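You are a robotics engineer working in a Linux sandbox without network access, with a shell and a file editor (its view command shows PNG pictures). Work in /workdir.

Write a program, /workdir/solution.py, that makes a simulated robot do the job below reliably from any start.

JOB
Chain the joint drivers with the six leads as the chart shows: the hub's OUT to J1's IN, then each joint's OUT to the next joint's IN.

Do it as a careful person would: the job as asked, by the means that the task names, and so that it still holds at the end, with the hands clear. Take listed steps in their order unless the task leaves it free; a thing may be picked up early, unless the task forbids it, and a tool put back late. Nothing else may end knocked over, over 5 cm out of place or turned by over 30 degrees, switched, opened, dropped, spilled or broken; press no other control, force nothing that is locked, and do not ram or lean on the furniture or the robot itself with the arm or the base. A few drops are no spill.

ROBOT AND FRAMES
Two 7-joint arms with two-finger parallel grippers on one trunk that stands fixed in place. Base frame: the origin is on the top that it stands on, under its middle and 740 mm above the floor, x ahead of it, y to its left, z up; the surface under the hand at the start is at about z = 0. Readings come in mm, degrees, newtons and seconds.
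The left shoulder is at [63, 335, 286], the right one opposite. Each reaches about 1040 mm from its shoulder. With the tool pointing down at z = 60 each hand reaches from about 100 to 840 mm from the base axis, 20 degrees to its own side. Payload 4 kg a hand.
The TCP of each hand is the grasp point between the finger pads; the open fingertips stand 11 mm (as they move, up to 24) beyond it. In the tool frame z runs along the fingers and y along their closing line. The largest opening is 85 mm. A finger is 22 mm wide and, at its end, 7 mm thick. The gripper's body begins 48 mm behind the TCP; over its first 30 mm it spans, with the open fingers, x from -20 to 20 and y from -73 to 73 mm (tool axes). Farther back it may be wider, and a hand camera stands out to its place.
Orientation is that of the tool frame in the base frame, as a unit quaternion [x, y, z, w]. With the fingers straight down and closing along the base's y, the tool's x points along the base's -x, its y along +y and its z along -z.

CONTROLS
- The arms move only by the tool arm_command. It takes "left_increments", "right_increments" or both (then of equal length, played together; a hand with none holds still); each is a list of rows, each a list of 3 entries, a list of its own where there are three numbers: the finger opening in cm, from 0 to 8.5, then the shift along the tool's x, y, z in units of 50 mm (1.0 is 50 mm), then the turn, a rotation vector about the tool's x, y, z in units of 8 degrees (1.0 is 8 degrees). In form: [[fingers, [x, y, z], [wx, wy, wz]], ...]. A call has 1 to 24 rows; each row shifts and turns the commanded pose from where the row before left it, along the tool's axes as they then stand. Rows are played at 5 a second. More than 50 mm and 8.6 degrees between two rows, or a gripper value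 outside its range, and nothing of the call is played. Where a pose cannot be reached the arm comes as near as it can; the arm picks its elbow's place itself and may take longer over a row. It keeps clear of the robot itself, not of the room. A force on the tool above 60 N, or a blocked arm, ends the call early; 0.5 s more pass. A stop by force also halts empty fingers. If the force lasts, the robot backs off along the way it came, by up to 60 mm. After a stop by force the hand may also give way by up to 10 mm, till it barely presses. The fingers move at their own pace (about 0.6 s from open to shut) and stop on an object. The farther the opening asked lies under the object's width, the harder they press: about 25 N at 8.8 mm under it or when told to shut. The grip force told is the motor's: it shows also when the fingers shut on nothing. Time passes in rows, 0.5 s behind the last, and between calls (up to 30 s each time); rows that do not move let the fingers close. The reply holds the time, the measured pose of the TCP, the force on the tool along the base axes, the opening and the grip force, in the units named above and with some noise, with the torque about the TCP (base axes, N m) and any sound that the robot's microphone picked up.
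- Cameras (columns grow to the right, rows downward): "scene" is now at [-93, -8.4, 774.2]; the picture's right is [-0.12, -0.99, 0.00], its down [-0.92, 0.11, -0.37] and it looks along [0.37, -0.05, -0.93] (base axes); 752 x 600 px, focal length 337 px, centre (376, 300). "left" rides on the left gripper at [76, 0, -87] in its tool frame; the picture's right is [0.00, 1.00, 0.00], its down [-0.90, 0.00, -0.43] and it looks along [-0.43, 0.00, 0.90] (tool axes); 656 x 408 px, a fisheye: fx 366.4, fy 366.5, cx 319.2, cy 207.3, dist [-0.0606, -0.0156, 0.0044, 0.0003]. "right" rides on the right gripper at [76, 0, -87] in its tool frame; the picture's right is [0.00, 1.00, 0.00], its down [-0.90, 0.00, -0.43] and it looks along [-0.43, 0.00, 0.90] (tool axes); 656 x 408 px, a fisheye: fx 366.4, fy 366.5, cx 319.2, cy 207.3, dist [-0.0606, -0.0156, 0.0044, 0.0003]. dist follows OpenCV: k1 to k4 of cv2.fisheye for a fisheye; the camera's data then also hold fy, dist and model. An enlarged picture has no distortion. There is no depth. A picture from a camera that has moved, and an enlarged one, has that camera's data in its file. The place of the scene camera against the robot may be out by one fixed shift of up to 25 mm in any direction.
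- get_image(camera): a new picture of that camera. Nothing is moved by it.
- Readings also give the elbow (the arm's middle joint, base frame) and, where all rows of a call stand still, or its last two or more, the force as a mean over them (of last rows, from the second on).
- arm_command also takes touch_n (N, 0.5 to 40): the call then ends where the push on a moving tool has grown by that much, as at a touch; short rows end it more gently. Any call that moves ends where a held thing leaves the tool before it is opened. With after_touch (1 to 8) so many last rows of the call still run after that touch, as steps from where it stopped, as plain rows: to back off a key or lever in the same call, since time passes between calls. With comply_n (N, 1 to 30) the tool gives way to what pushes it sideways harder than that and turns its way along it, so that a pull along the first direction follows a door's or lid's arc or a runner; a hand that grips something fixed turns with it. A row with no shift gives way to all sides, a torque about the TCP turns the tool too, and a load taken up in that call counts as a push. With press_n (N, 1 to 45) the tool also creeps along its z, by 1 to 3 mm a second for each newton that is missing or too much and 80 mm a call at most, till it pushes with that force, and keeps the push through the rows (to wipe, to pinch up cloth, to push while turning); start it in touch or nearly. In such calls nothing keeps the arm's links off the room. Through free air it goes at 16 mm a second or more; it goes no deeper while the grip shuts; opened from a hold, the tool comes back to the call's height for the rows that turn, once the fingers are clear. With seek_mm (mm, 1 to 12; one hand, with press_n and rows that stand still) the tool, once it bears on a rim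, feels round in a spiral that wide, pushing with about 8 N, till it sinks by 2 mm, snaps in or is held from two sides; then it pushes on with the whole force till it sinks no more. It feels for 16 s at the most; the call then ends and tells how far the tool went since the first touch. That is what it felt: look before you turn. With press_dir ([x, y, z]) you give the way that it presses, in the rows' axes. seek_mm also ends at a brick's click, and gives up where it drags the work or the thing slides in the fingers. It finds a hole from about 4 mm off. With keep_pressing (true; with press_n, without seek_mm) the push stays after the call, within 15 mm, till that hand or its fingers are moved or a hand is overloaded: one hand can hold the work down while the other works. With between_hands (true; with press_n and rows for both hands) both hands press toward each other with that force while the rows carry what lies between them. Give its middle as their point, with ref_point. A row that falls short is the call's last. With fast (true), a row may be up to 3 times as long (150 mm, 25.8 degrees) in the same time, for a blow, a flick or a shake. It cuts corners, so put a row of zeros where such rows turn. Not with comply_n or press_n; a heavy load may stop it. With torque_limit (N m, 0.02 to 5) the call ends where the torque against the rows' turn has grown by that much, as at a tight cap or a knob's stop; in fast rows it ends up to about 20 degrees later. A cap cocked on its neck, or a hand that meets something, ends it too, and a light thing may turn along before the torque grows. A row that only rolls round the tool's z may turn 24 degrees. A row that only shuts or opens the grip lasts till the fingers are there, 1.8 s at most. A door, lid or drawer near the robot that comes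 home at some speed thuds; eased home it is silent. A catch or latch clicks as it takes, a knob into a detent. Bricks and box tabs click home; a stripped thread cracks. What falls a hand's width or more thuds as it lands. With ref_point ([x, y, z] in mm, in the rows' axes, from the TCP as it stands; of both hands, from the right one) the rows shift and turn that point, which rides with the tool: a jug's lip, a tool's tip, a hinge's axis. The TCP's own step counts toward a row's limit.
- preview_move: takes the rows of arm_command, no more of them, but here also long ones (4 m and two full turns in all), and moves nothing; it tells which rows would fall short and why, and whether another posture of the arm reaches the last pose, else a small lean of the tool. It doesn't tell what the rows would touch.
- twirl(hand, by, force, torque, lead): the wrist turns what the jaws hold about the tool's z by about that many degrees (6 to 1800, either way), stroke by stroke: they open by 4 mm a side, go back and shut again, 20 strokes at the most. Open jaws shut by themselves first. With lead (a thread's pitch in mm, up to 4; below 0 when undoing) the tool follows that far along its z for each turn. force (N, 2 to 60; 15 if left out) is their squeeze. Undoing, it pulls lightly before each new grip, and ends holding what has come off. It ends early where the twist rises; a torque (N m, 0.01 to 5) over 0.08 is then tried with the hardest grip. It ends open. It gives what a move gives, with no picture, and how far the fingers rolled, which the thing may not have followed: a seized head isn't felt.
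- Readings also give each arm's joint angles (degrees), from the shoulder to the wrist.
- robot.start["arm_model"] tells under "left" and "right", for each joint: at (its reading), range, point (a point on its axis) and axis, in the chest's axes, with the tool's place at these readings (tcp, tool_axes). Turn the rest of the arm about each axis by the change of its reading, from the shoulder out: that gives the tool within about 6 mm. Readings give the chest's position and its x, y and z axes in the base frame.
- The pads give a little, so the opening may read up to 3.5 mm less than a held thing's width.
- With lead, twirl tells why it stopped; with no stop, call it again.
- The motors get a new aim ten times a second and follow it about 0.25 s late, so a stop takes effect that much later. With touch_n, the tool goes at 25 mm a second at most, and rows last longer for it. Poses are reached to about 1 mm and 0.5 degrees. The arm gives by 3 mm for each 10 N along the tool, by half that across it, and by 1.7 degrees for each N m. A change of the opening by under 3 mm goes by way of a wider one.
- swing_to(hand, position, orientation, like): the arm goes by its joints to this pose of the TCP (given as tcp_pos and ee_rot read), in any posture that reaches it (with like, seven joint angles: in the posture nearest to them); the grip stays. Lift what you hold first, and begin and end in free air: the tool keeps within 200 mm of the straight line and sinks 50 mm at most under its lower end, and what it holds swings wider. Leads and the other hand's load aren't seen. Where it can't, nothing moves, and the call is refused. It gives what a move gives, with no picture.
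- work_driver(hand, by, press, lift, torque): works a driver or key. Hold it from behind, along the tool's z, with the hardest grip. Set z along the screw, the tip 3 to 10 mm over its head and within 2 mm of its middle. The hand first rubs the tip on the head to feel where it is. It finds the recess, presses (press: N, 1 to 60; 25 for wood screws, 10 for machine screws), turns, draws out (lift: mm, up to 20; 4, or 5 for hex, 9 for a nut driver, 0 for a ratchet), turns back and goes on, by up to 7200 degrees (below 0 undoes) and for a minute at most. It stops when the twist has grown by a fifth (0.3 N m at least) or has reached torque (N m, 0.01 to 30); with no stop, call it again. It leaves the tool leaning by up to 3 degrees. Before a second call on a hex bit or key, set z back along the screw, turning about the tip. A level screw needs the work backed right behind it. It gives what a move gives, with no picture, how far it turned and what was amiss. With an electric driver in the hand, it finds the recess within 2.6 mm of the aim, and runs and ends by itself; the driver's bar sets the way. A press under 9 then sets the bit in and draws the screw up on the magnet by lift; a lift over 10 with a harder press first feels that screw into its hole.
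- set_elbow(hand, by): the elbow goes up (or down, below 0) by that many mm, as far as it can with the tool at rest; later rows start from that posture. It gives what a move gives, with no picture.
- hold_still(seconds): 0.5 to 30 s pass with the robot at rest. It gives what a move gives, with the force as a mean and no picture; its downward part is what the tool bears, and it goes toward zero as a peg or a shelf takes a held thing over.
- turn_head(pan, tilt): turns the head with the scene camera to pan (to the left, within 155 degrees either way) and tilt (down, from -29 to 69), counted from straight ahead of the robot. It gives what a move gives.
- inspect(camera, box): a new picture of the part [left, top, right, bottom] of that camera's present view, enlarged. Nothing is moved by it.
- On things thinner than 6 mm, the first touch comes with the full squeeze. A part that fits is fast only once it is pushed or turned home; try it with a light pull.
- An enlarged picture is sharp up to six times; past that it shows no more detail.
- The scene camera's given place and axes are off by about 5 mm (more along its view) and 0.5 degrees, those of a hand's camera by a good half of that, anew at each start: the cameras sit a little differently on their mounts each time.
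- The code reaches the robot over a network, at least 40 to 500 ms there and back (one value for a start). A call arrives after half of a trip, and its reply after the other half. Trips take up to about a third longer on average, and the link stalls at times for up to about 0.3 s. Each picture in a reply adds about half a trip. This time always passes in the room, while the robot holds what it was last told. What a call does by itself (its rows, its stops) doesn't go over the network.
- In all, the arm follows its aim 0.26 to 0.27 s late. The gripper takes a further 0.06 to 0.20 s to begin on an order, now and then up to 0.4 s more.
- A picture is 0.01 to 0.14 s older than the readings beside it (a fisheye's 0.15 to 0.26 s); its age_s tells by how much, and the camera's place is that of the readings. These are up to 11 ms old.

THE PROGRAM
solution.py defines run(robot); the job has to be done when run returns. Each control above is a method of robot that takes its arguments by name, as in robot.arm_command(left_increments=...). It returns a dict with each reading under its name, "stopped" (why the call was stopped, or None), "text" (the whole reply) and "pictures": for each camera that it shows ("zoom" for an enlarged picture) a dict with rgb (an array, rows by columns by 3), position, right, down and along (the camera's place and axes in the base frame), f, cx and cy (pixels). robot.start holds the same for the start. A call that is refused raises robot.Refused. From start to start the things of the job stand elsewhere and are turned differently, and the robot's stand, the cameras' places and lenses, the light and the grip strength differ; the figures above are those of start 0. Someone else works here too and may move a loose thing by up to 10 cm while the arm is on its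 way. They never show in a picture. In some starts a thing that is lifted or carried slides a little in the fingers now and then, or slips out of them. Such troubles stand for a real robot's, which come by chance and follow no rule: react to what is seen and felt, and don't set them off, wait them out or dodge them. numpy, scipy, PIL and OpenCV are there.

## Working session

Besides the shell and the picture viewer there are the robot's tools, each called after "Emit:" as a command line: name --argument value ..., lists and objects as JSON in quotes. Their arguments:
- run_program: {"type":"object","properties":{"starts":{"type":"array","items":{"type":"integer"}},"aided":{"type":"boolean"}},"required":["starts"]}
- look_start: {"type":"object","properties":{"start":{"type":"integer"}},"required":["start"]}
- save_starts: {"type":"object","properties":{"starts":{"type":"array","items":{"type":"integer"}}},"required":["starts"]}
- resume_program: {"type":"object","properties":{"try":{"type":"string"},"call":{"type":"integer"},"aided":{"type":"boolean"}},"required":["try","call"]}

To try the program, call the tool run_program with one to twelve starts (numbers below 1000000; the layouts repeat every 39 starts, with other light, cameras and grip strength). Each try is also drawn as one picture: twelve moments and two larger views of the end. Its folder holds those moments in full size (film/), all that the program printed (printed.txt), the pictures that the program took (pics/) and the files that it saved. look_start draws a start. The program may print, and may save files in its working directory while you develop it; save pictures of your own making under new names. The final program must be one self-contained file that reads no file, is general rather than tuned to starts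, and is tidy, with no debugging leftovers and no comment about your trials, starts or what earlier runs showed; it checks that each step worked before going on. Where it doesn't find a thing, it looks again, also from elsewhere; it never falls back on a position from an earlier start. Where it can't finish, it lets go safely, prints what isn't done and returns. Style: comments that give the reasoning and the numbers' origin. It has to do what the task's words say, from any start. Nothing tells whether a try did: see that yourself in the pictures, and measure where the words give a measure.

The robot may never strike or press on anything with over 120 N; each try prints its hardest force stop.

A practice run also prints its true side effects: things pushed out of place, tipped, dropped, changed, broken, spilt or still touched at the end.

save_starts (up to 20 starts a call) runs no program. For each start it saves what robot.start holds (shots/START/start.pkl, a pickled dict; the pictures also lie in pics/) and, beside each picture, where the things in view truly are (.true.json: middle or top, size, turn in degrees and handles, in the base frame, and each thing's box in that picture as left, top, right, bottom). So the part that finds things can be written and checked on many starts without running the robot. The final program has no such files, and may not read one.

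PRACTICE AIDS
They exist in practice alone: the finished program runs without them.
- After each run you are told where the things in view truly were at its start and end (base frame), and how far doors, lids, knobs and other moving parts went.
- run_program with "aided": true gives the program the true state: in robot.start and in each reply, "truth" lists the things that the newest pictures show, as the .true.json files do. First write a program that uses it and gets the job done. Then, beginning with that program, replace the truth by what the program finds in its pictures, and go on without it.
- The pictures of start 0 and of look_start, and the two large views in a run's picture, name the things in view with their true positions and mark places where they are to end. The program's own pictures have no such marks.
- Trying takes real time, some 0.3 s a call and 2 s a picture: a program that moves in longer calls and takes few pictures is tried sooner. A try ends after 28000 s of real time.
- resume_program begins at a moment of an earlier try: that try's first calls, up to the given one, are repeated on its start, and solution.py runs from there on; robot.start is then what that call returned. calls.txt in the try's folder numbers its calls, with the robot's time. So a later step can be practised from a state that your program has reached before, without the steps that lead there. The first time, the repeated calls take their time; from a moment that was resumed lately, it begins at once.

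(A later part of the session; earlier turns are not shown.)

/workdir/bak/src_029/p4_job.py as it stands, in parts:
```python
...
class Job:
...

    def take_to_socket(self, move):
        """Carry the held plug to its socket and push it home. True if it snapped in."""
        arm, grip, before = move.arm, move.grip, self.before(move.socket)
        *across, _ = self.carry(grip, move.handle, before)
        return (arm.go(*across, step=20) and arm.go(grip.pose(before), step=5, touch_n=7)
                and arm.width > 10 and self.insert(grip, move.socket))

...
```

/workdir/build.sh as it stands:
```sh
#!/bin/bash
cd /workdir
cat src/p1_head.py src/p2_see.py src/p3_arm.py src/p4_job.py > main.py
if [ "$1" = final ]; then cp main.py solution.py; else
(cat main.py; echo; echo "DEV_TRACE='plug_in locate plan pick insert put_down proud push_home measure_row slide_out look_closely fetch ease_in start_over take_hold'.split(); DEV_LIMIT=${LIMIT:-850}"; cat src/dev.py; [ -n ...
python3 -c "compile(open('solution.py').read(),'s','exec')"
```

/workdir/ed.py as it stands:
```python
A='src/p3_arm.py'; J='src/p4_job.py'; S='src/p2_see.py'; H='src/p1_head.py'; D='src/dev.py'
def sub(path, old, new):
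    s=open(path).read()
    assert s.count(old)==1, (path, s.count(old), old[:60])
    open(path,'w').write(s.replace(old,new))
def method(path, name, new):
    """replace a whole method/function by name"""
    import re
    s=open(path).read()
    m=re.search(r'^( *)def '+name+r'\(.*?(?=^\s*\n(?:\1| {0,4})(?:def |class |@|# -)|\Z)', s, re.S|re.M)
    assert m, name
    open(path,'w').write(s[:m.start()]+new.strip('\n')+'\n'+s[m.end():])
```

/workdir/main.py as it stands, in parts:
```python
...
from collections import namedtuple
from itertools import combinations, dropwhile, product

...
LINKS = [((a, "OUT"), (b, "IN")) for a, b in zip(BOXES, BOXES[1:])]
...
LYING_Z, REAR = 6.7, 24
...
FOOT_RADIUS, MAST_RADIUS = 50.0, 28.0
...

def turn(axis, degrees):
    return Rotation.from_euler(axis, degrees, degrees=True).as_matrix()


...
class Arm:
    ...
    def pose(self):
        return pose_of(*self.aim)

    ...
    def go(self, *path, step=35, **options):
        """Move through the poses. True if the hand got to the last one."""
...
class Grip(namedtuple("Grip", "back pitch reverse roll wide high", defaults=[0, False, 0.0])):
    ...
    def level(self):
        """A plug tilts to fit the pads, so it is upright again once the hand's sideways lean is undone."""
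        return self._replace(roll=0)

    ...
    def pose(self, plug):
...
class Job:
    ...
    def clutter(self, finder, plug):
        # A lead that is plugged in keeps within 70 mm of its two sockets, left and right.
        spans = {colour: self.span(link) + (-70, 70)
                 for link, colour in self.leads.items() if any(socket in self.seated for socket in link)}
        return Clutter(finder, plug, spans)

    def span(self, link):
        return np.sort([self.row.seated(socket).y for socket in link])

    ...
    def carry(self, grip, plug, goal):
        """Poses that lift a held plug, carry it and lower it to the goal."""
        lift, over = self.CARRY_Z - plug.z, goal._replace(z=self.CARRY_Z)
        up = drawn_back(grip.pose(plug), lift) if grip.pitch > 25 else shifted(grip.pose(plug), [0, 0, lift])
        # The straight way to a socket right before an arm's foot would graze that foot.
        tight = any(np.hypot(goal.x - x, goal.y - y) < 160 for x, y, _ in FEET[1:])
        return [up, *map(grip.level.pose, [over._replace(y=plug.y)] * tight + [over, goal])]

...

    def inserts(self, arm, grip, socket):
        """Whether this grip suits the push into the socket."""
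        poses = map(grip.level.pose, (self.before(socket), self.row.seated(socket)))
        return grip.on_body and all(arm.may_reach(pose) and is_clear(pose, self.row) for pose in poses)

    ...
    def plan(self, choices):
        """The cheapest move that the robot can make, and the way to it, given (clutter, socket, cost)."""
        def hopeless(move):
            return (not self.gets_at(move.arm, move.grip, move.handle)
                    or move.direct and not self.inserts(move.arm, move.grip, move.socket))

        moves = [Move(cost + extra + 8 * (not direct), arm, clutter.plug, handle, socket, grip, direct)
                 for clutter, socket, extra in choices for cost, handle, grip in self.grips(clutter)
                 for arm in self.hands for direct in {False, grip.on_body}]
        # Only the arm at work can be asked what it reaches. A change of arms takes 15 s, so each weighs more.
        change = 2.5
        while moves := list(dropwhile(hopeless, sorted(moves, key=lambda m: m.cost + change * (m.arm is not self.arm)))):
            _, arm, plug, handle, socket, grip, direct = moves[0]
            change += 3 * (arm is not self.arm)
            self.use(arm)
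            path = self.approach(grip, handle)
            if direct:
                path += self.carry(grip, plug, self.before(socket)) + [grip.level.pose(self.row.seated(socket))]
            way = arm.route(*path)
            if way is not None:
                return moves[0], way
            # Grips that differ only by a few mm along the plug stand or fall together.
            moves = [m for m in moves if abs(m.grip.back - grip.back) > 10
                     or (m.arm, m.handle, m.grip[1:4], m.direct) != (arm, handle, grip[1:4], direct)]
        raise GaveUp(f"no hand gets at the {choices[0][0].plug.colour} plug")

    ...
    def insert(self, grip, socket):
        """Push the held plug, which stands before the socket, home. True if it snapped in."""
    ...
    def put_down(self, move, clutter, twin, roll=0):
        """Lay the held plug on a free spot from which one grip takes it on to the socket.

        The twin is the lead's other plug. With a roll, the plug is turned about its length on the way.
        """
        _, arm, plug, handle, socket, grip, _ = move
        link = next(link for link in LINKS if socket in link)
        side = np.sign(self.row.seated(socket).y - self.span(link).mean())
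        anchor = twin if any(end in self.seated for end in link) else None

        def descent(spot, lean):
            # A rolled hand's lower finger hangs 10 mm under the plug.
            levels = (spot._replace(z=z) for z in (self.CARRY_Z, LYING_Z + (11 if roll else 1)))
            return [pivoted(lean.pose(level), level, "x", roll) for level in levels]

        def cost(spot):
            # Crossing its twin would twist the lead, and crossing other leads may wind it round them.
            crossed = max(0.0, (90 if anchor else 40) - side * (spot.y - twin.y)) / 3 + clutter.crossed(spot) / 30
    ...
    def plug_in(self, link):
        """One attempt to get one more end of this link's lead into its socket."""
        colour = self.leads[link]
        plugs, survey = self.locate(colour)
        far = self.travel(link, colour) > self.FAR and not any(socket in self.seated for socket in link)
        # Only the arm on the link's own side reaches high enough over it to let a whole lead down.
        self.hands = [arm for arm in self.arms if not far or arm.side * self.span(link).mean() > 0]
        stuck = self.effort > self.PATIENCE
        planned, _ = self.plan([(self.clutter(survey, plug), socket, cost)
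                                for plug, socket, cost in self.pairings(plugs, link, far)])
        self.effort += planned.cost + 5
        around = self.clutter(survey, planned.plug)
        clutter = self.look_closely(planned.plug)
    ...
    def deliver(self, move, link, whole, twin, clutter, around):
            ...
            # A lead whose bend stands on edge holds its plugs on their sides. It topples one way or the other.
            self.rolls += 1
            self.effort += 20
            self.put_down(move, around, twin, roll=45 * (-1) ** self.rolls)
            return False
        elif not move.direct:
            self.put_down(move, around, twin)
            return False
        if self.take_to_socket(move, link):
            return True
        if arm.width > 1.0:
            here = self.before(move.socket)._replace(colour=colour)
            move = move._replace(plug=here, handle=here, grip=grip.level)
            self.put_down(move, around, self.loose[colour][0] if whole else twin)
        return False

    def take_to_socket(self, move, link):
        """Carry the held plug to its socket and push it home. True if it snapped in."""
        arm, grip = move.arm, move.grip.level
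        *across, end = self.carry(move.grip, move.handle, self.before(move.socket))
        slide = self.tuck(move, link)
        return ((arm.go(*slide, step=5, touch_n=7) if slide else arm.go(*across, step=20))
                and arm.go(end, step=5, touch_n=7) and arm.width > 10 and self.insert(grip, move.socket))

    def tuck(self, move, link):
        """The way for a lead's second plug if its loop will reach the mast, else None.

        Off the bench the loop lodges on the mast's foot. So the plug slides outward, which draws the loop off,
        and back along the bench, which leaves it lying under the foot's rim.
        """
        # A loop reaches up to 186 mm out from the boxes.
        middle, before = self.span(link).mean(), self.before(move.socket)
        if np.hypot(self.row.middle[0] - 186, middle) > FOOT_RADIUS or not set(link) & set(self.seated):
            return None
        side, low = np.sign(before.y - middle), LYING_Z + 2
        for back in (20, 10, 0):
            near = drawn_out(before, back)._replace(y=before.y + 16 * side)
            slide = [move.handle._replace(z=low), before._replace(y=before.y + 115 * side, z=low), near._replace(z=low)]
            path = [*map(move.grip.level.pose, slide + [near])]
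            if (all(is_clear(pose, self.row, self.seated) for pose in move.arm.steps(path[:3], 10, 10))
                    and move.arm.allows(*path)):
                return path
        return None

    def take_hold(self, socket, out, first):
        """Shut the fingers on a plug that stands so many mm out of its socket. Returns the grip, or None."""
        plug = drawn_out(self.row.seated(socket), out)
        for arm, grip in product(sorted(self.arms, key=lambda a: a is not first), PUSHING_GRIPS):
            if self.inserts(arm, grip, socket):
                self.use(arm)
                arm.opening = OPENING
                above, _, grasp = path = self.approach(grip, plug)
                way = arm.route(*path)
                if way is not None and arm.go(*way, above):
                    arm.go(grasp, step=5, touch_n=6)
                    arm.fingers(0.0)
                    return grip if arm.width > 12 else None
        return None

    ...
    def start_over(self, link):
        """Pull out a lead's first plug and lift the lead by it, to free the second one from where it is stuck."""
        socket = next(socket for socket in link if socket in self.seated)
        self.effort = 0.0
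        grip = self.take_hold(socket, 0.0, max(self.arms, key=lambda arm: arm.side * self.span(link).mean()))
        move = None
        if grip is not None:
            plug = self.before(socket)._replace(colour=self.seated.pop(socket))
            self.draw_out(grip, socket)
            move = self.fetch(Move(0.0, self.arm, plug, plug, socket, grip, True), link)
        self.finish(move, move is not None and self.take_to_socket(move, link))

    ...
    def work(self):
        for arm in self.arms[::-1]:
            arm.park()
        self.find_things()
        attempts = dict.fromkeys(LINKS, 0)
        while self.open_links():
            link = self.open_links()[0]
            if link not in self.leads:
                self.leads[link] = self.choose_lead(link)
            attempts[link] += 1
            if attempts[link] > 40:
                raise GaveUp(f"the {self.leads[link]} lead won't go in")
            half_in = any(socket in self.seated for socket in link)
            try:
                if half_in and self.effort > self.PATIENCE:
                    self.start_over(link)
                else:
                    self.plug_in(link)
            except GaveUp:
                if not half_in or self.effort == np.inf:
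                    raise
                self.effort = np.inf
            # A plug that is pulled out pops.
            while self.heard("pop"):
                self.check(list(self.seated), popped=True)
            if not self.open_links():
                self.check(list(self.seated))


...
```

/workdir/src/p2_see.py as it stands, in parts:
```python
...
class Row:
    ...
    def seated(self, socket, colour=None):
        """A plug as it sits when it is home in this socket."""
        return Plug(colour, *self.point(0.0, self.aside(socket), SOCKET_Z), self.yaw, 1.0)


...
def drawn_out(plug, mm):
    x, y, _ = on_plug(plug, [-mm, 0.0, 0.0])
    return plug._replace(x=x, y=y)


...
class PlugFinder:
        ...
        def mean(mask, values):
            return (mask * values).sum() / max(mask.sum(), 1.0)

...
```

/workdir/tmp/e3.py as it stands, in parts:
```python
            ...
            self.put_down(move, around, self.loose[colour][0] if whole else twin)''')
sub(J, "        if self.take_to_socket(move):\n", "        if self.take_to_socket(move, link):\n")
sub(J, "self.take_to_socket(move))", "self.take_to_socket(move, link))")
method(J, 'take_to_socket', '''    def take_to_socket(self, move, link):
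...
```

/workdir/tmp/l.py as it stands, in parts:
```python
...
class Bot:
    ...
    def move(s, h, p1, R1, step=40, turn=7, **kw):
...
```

Emit:
run_program --starts '[21,60,138,216]'

```text
start 21: the program ran to its end; ended at 455 s after 311 calls; force stops 0; side effects: none; picture: runs/032_start21/film.png
truly, at the start (base frame, mm): red lead middle [62.0, 138.0, 3.0]; red plug middle [132.0, 221.0, 7.0], turned -54.0 degrees; red plug middle [162.0, 179.0, 7.0], turned -54.0 degrees; white lead middle [-19.0, 47.0, 3.0]; white plug middle [88.0, 65.0, 7.0], turned -95.0 degrees; white plug middle [84.0, 14.0, 7.0], turned -95.0 degrees; blue lead middle [34.0, -111.0, 4.0]; blue plug middle [106.0, -31.0, 7.0], turned -53.0 degrees; blue plug middle [136.0, -73.0, 7.0], turned -58.0 degrees; yellow lead middle [66.0, -163.0, 4.0]; yellow plug middle [173.0, -137.0, 7.0], turned -86.0 degrees; yellow plug middle [168.0, -186.0, 7.0], turned -91.0 degrees; green lead middle [60.0, -249.0, 3.0]; green plug middle [168.0, -233.0, 7.0], turned -93.0 degrees; green plug middle [161.0, -284.0, 7.0], turned -98.0 degrees; purple lead middle [60.0, -397.0, 3.0]
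truly, at the end (base frame, mm): red lead middle [60.0, 142.0, 3.0]; red plug middle [132.0, 222.0, 7.0], turned -57.0 degrees; red plug middle [163.0, 179.0, 7.0], turned -53.0 degrees; white lead middle [110.0, 71.0, 21.0]; white plug middle [207.0, 148.0, 40.0], turned -90.0 degrees; white plug middle [207.0, -6.0, 40.0], turned -90.0 degrees; blue lead middle [106.0, 18.0, 23.0]; blue plug middle [207.0, 80.0, 40.0], turned -90.0 degrees; blue plug middle [207.0, -42.0, 40.0], turned -90.0 degrees; yellow lead middle [105.0, -72.0, 11.0]; yellow plug middle [188.0, -127.0, 9.0], turned -147.0 degrees; yellow plug middle [153.0, -178.0, 7.0], turned -142.0 degrees; green lead middle [60.0, -249.0, 3.0]; green plug middle [168.0, -233.0, 7.0], turned -93.0 degrees; green plug middle [161.0, -284.0, 7.0], turned -98.0 degrees; purple lead middle [60.0, -397.0, 3.0]
The chain is complete.
seated 4 pops 0 t 455 put_down:3 plug_in:7 insert:4 slide_out:1 tried 7

start 60: the program ran to its end; ended at 445 s after 228 calls; force stops 0; side effects: bus blue lead is still touched; picture: runs/032_start60/film.png
truly, at the start (base frame, mm): red lead middle [62.0, 138.0, 3.0]; red plug middle [132.0, 221.0, 7.0], turned -54.0 degrees; red plug middle [162.0, 179.0, 7.0], turned -54.0 degrees; white lead middle [-18.0, 47.0, 3.0]; white plug middle [88.0, 65.0, 7.0], turned -95.0 degrees; white plug middle [84.0, 13.0, 7.0], turned -95.0 degrees; blue lead middle [34.0, -111.0, 4.0]; blue plug middle [106.0, -31.0, 7.0], turned -53.0 degrees; blue plug middle [136.0, -73.0, 7.0], turned -58.0 degrees; yellow lead middle [66.0, -163.0, 4.0]; yellow plug middle [173.0, -137.0, 7.0], turned -86.0 degrees; yellow plug middle [168.0, -186.0, 7.0], turned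 -91.0 degrees; green lead middle [60.0, -249.0, 3.0]; green plug middle [168.0, -234.0, 7.0], turned -93.0 degrees; green plug middle [161.0, -284.0, 7.0], turned -98.0 degrees; purple lead middle [60.0, -397.0, 3.0]
truly, at the end (base frame, mm): red lead middle [67.0, 138.0, 3.0]; red plug middle [132.0, 221.0, 7.0], turned -54.0 degrees; red plug middle [169.0, 184.0, 7.0], turned -53.0 degrees; white lead middle [110.0, 71.0, 21.0]; white plug middle [207.0, 148.0, 40.0], turned -90.0 degrees; white plug middle [207.0, -6.0, 40.0], turned -90.0 degrees; blue lead middle [104.0, 17.0, 41.0]; blue plug middle [207.0, 80.0, 40.0], turned -90.0 degrees; blue plug middle [207.0, -42.0, 40.0], turned -90.0 degrees; yellow lead middle [100.0, -67.0, 20.0]; yellow plug middle [183.0, -133.0, 9.0], turned 143.0 degrees; yellow plug middle [140.0, -165.0, 8.0], turned -134.0 degrees; green lead middle [60.0, -249.0, 3.0]; green plug middle [168.0, -234.0, 7.0], turned -93.0 degrees; green plug middle [161.0, -284.0, 7.0], turned -98.0 degrees; purple lead middle [60.0, -397.0, 3.0]
The chain is complete.
seated 4 pops 0 t 444 put_down:2 plug_in:8 insert:4 slide_out:2 tried 8

start 138: the program ran to its end; ended at 585 s after 345 calls; force stops 0; side effects: none; picture: runs/032_start138/film.png
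truly, at the start (base frame, mm): red lead middle [62.0, 138.0, 3.0]; red plug middle [132.0, 221.0, 7.0], turned -54.0 degrees; red plug middle [162.0, 179.0, 7.0], turned -54.0 degrees; white lead middle [-19.0, 47.0, 3.0]; white plug middle [88.0, 65.0, 7.0], turned -95.0 degrees; white plug middle [84.0, 14.0, 7.0], turned -95.0 degrees; blue lead middle [34.0, -111.0, 4.0]; blue plug middle [106.0, -31.0, 7.0], turned -53.0 degrees; blue plug middle [136.0, -73.0, 7.0], turned -58.0 degrees; yellow lead middle [66.0, -163.0, 4.0]; yellow plug middle [173.0, -137.0, 7.0], turned -86.0 degrees; yellow plug middle [168.0, -186.0, 7.0], turned -91.0 degrees; green lead middle [60.0, -249.0, 3.0]; green plug middle [168.0, -233.0, 7.0], turned -93.0 degrees; green plug middle [161.0, -284.0, 7.0], turned -98.0 degrees; purple lead middle [60.0, -397.0, 3.0]
truly, at the end (base frame, mm): red lead middle [61.0, 143.0, 3.0]; red plug middle [132.0, 222.0, 7.0], turned -59.0 degrees; red plug middle [164.0, 180.0, 7.0], turned -52.0 degrees; white lead middle [110.0, 71.0, 21.0]; white plug middle [207.0, 148.0, 40.0], turned -90.0 degrees; white plug middle [207.0, -6.0, 40.0], turned -90.0 degrees; blue lead middle [105.0, 17.0, 26.0]; blue plug middle [207.0, 80.0, 40.0], turned -90.0 degrees; blue plug middle [207.0, -42.0, 40.0], turned -90.0 degrees; yellow lead middle [120.0, -74.0, 14.0]; yellow plug middle [206.0, -85.0, 13.0], turned -179.0 degrees; yellow plug middle [175.0, -185.0, 7.0], turned -138.0 degrees; green lead middle [60.0, -249.0, 3.0]; green plug middle [168.0, -233.0, 7.0], turned -93.0 degrees; green plug middle [161.0, -284.0, 7.0], turned -98.0 degrees; purple lead middle [60.0, -397.0, 3.0]
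The chain is complete.
seated 4 pops 0 t 584 put_down:4 plug_in:8 insert:4 slide_out:1 tried 8

start 216: the program ran to its end; ended at 547 s after 276 calls; force stops 0; side effects: bus blue lead is still touched; picture: runs/032_start216/film.png
truly, at the start (base frame, mm): red lead middle [62.0, 138.0, 3.0]; red plug middle [132.0, 221.0, 7.0], turned -54.0 degrees; red plug middle [162.0, 179.0, 7.0], turned -54.0 degrees; white lead middle [-19.0, 47.0, 3.0]; white plug middle [88.0, 65.0, 7.0], turned -95.0 degrees; white plug middle [84.0, 14.0, 7.0], turned -95.0 degrees; blue lead middle [34.0, -111.0, 4.0]; blue plug middle [106.0, -31.0, 7.0], turned -53.0 degrees; blue plug middle [136.0, -73.0, 7.0], turned -58.0 degrees; yellow lead middle [66.0, -163.0, 4.0]; yellow plug middle [173.0, -137.0, 7.0], turned -86.0 degrees; yellow plug middle [168.0, -186.0, 7.0], turned -91.0 degrees; green lead middle [60.0, -249.0, 3.0]; green plug middle [168.0, -233.0, 7.0], turned -93.0 degrees; green plug middle [161.0, -284.0, 7.0], turned -98.0 degrees; purple lead middle [60.0, -397.0, 3.0]
truly, at the end (base frame, mm): red lead middle [59.0, 143.0, 3.0]; red plug middle [132.0, 222.0, 7.0], turned -58.0 degrees; red plug middle [162.0, 179.0, 7.0], turned -54.0 degrees; white lead middle [110.0, 71.0, 21.0]; white plug middle [207.0, 148.0, 40.0], turned -90.0 degrees; white plug middle [207.0, -6.0, 40.0], turned -90.0 degrees; blue lead middle [104.0, 21.0, 41.0]; blue plug middle [207.0, 80.0, 40.0], turned -90.0 degrees; blue plug middle [207.0, -42.0, 40.0], turned -91.0 degrees; yellow lead middle [105.0, -60.0, 20.0]; yellow plug middle [184.0, -133.0, 8.0], turned 137.0 degrees; yellow plug middle [135.0, -159.0, 8.0], turned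 -116.0 degrees; green lead middle [60.0, -249.0, 3.0]; green plug middle [168.0, -233.0, 7.0], turned -93.0 degrees; green plug middle [161.0, -284.0, 7.0], turned -98.0 degrees; purple lead middle [60.0, -397.0, 3.0]
The chain is complete.
seated 4 pops 0 t 546 put_down:3 plug_in:8 insert:5 slide_out:2 tried 8
```

```bash
cd /workdir; for s in 21 60 138 216; do grep -E "^< tuck" runs/032_start$s/dev.log | cut -c1-30 | tr '\n' ' '; echo; done; python3 sm.py 032_start21,032_start60,032_start138,032_start216 | grep "J1O\|==" | cut -c1-140
```

```text
< tuck None < tuck None < tuck None < tuck [P(186.5,-86.1,30.5,y-1 
< tuck None < tuck None < tuck None < tuck None 
< tuck None < tuck None < tuck None < tuck [P(183.2,-87.2,30.5,y-1 < tuck [P(156.9,-111.8,30.5,y- 
< tuck None < tuck None < tuck None < tuck None < tuck None 
== 032_start21
6 L358 #255 t382 l blu(200,-88,h-11,0.95) J1O c0.0 g14/0 dir in ~
== 032_start60
7 L301 #186 t368 ~ ~ l blu(195,-97,h-20,0.91) J1O c1.9 g24/0 dir in ~
== 032_start138
6 L343 #240 t423 l blu(199,-90,h-11,0.95) J1O c0.5 g17/0 dir touch#265 put touch#270
7 L399 #279 t479 l blu(166,-122,h-49,0.83) J1O c0.1 g14/0 dir EASE in ~
== 032_start216
6 L283 #180 t340 l blu(206,-96,h-16,0.90) J1O c3.0 g17/-10n dir seek seek seek EASE-FAIL NOT-IN
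7 L353 #231 t473 l blu(206,-44,h-6,0.92) J1O c16.0 g17/-10Rnr10 dir slide(187,-42) in ~
```

```bash
cd /workdir && cat > tmp/e6.py <<'E'
from ed import *
import re
s=open(J).read()
a=s.index('    def tuck(self, move, link):'); b=s.index('    def take_hold(')
open(J,'w').write(s[:a]+s[b:])
method(J, 'take_to_socket', '''    def take_to_socket(self, move):
        """Carry the held plug to its socket and push it home. True if it snapped in."""
        arm, (high, low) = move.arm, self.way_in(move)
        return (arm.go(*high, step=20) and arm.go(*low, step=5, touch_n=7)
                and arm.width > 10 and self.insert(move.grip.level, move.socket))
''')
sub(J, "        if self.take_to_socket(move, link):\n", "        if self.take_to_socket(move):\n")
sub(J, "self.take_to_socket(move, link))", "self.take_to_socket(move))")
sub(J, '''    def inserts(self, arm, grip, socket):''', '''    def way_in(self, move):
        """The high poses and the low ones that take a held plug to just before its socket."""
        link, before = link_of(move.socket), self.before(move.socket)
        middle = self.span(link).mean()
        side, stops = np.sign(before.y - middle), [before]
        # A loop reaches up to 186 mm out from the boxes, and off the bench it would lodge on the mast's foot. So the
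        # second plug goes outward, which draws the loop off, and comes back low, which lays it under the foot's rim.
        if (np.hypot(self.row.middle[0] - 186, middle) < FOOT_RADIUS and self.begun(link)
                and all(side * (self.row.seated(socket).y - before.y) < 0 for socket in self.seated)):
            # 28 mm aside, the fingers pass the next plug and the camera passes the mast's bracket.
            near = drawn_out(before, 20)._replace(y=before.y + 28 * side)
            stops = [before._replace(y=before.y + 115 * side, z=3 * LYING_Z), near._replace(z=LYING_Z + 2), near, before]
        return self.carry(move.grip, move.handle, stops[0])[:-1], [move.grip.level.pose(stop) for stop in stops]

    def inserts(self, arm, grip, socket):''')
sub(J, '''            _, arm, plug, handle, socket, grip, direct = moves[0]
''', '''            _, arm, _, handle, socket, grip, direct = moves[0]
''')
sub(J, '''                path += self.carry(grip, plug, self.before(socket)) + [grip.level.pose(self.row.seated(socket))]
''', '''                path += [*chain(*self.way_in(moves[0])), grip.level.pose(self.row.seated(socket))]
''')
sub(H, "from itertools import combinations, dropwhile, product", "from itertools import chain, combinations, dropwhile, product")
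sub(H, '''def turn(axis, degrees):''', '''def link_of(socket):
    return next(link for link in LINKS if socket in link)


def turn(axis, degrees):''')
sub(J, '''        link = next(link for link in LINKS if socket in link)
        side = np.sign(self.row.seated(socket).y - self.span(link).mean())
        anchor = twin if any(end in self.seated for end in link) else None
''', '''        side = np.sign(self.row.seated(socket).y - self.span(link_of(socket)).mean())
        anchor = twin if self.begun(link_of(socket)) else None
''')
sub(J, '''        spans = {colour: self.span(link) + (-70, 70)
                 for link, colour in self.leads.items() if any(socket in self.seated for socket in link)}
''', '''        spans = {colour: self.span(link) + (-70, 70) for link, colour in self.leads.items() if self.begun(link)}
''')
sub(J, '''    def span(self, link):
''', '''    def begun(self, link):
        return any(socket in self.seated for socket in link)

    def span(self, link):
''')
sub(J, "> self.FAR and not any(socket in self.seated for socket in link)", "> self.FAR and not self.begun(link)")
sub(J, "half_in = any(socket in self.seated for socket in link)", "half_in = self.begun(link)")
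E
PYTHONPATH=. python3 tmp/e6.py && ./build.sh final && awk 'length>120{print FILENAME": "FNR": "length}' src/p*.py; sed -n 240,385p src/p2_see.py
```

```text
src/p2_see.py: 213: 125
src/p3_arm.py: 198: 123
src/p4_job.py: 114: 124
src/p4_job.py: 272: 121
src/p4_job.py: 318: 121
src/p4_job.py: 348: 123
src/p4_job.py: 488: 122
    """Points given in the plug's axes, in the base frame."""
    c, s = np.cos(np.radians(plug.heading)), np.sin(np.radians(plug.heading))
    return np.asarray(points, float) @ [[c, s, 0], [-s, c, 0], [0, 0, 1]] + place(plug)


def drawn_out(plug, mm):
    x, y, _ = on_plug(plug, [-mm, 0.0, 0.0])
    return plug._replace(x=x, y=y)


def body_middle(plug):
    return on_plug(plug, [-12.0, 0.0, 0.0])


def gap(plug, other):
    return float(np.linalg.norm((body_middle(plug) - body_middle(other))[:2]))


class PlugFinder:
    """Lays the outline of a plug, as the camera would see it, over the colours of a plan."""

    PARTS = np.array([corners(part) for part in (NOSE, BODY, BOOT, TAIL)])
    HALO = corners((-24.0, 4.0, 12.5, 12.5, 6.5, 6.5))

    def __init__(self, plan, wood):
        self.plan = plan
        self.shares = colour_shares(plan.rgb, plan.seen, wood)

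    def outline(self, plug, shapes):
        """Masks of the shapes in a window round the plug, and that window."""
        cells = self.plan.cell(on_plug(plug, shapes))
        limit = self.plan.seen.shape[::-1]
        low = np.clip(np.floor(cells.min((0, 1))).astype(int) - 1, 0, np.subtract(limit, 1))
        high = np.clip(np.ceil(cells.max((0, 1))).astype(int) + 2, low + 1, limit)
        masks = []
        for shape in cells:
            # Drawn three times as fine and shrunk, so that the fit moves by less than a cell.
            fine = np.zeros(3 * (high - low)[::-1], np.uint8)
            hull = cv2.convexHull(np.round((shape - low) * 48 + 16).astype(np.int32))
            cv2.fillConvexPoly(fine, hull, 255, shift=4)
            masks.append(cv2.resize(fine, tuple(high - low), interpolation=cv2.INTER_AREA)
                         .astype(np.float32) / 255)
        return masks, np.s_[low[1]:high[1], low[0]:high[0]]

    def evidence(self, plug):
        """Square mm that speak for this pose: lead colour on the body, bare metal on the nose."""
        (nose, *rest), window = self.outline(plug, self.PARTS)
        coloured = np.max(rest, axis=0)
        own, wood, metal = (self.shares[name][window] for name in (plug.colour, "wood", "white"))
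        nose_fit = metal - wood - (own if plug.colour != "white" else 0)
        total = (coloured * (own - wood)).sum() + 0.7 * (nose * (1 - coloured) * nose_fit).sum()
        return total * self.plan.step ** 2

    def refine(self, plug, finest):
        """Nudge the plug forward, sideways and round its middle while the evidence grows."""
        best, stride = self.evidence(plug), 2.0
        while stride >= finest:
            moved = False
            for forward, left, swing in ((1, 0, 0), (0, 1, 0), (0, 0, 1)):
                for size in (stride, -stride):
                    # 3 degrees round the body's middle, 12 mm back, are 0.63 mm at the origin.
                    x, y, _ = on_plug(plug, [forward * size, (left + 0.63 * swing) * size, 0])
                    trial = plug._replace(x=x, y=y, heading=wrap(plug.heading + 3 * swing * size))
                    value = self.evidence(trial)
                    if value > best:
                        plug, best, moved = trial, value, True
                        break
            if not moved:
                stride /= 2
        return plug

    def rate(self, plug):
        """The plug with its score: 1 if its colour fills body and boot and the bench surrounds it."""
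        (nose, body, boot, _, halo), window = self.outline(plug, np.vstack([self.PARTS, [self.HALO]]))
        own, wood = self.shares[plug.colour][window], self.shares["wood"][window]
        others = sum(self.shares[name][window] for name in LEADS if name != plug.colour)
        if plug.colour != "white":
            # A plug may lie partly under the robot, whose own pale parts could pass for a white one.
            others = others + 0.7 * ~self.plan.seen[window]

        def mean(mask, values):
            return (mask * values).sum() / max(mask.sum(), 1.0)

        # A cable across the body hides a quarter of it at most, so most of it has to show the colour.
        rim = halo * (1 - np.max([nose, body, boot], axis=0))
        return plug._replace(score=float(
            mean(body, own) * (1 + mean(body, others)) - mean(rim, 1 - wood - others)
            - 0.25 * mean(nose * (1 - body), wood) - 0.3 * mean(boot * (1 - body), 1 - own - others)))

    def find(self, colour, finest=0.5):
        """All plugs of this colour that lie on the plan's plane, the surest first."""
        plan, own = self.plan, self.shares[colour]
        # A body fills a 12 mm square, which no cable does, but not a 40 mm one.
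        small, large = (cv2.blur(own, (int(mm / plan.step) | 1,) * 2) for mm in (12, 40))
        thick = np.where(large < 0.62, small, 0)
        found = []
        for _ in range(10):
            r, c = np.unravel_index(thick.argmax(), thick.shape)
            if thick[r, c] < 0.55:
                break
            cv2.circle(thick, (int(c), int(r)), int(14 / plan.step), 0, -1)
            guesses = [Plug(colour, *(plan.point(c, r) + ahead * turn("z", heading)[:, 0]), heading, 0.0)
                       for heading in range(-180, 180, 20) for ahead in (6, 12, 18)]
            # The two ends look much alike, above all on the white plug, so both ways round are fitted.
            first = max(guesses, key=self.evidence)
            second = max((g for g in guesses if abs(wrap(g.heading - first.heading)) > 120), key=self.evidence)
            found.append(self.rate(max((self.refine(g, finest) for g in (first, second)), key=self.evidence)))
        plugs = []
        for plug in sorted(found, key=lambda p: -p.score):
            if plug.score > 0.45 and all(gap(plug, other) > 14 for other in plugs):
                plugs.append(plug)
        return plugs

    def proud(self, home):
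        """How far a plug stands out from its home in a socket, or None if it isn't there."""
        def fit(mm, colours):
            masks, window = self.outline(drawn_out(home, mm), self.PARTS[1:3])
            mask = np.max(masks, axis=0)
            return sum((mask * self.shares[name][window]).sum() for name in colours) / mask.sum()

        out = max(np.arange(-3, 14, 0.5), key=lambda mm: fit(mm, [home.colour]))
        # Another lead may lie over it.
        return float(out) if fit(out, [home.colour]) > 0.3 and fit(out, LEADS) > 0.55 else None

    def follow(self, plug):
        """Follow the cable from a plug's boot. Returns its course, 5 mm to a step, and where it shows."""
        own = self.shares[plug.colour]
        # Where another lead lies over it, it most likely runs on beneath that one.
        either = own + 0.3 * sum(self.shares[name] for name in LEADS if name != plug.colour)
        course, shows, heading = [on_plug(plug, [-30.0, 0.0, 2.0 - LYING_Z])], [False], plug.heading
        bends = np.arange(-40, 41, 4)
        while len(course) < 26:
            ways = -np.array([turn("z", heading + bend)[:, 0] for bend in bends])
            cells = self.plan.cell(course[-1] + np.arange(3, 14)[:, None, None] * ways).astype(np.float32)
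            values = cv2.remap(either, cells[..., 0], cells[..., 1], cv2.INTER_LINEAR).mean(0)
            best = (cv2.blur(values, (1, 5)).ravel() - np.abs(bends) / 400).argmax()
            if values[best] < 0.15:
                break
            heading += bends[best]
            course.append(course[-1] + 5 * ways[best])
            shows.append(values[best] > 0.55)
        return np.array(course), shows


class Clutter:
    """What lies round one plug, apart from that plug and its own stretch of cable.
```

```bash
cd /workdir && ls && cat build.sh && wc -l src/*.py solution.py && awk 'length>120{print FILENAME": "FNR": "length}' src/p*.py
```

```text
bak
build.sh
cam.py
ed.py
ends.py
lg.sh
lib0.py
lib1.py
main.py
mo.py
pics
runs
shots
sm.py
solution.py
src
start0
tmp
#!/bin/bash
cd /workdir
cat src/p1_head.py src/p2_see.py src/p3_arm.py src/p4_job.py > main.py
if [ "$1" = final ]; then cp main.py solution.py; else
(cat main.py; echo; echo "DEV_TRACE='plug_in locate plan pick insert put_down proud push_home measure_row slide_out look_closely fetch ease_in start_over take_hold'.split(); DEV_LIMIT=${LIMIT:-850}"; cat src/dev.py; [ -n "$1" ] && cat $1) > solution.py; fi
python3 -c "compile(open('solution.py').read(),'s','exec')"
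    77 src/dev.py
   103 src/p1_head.py
   464 src/p2_see.py
   299 src/p3_arm.py
   751 src/p4_job.py
  1617 solution.py
  3311 total
src/p2_see.py: 213: 125
src/p3_arm.py: 198: 123
src/p4_job.py: 114: 124
src/p4_job.py: 272: 121
src/p4_job.py: 318: 121
src/p4_job.py: 348: 123
src/p4_job.py: 488: 122
```

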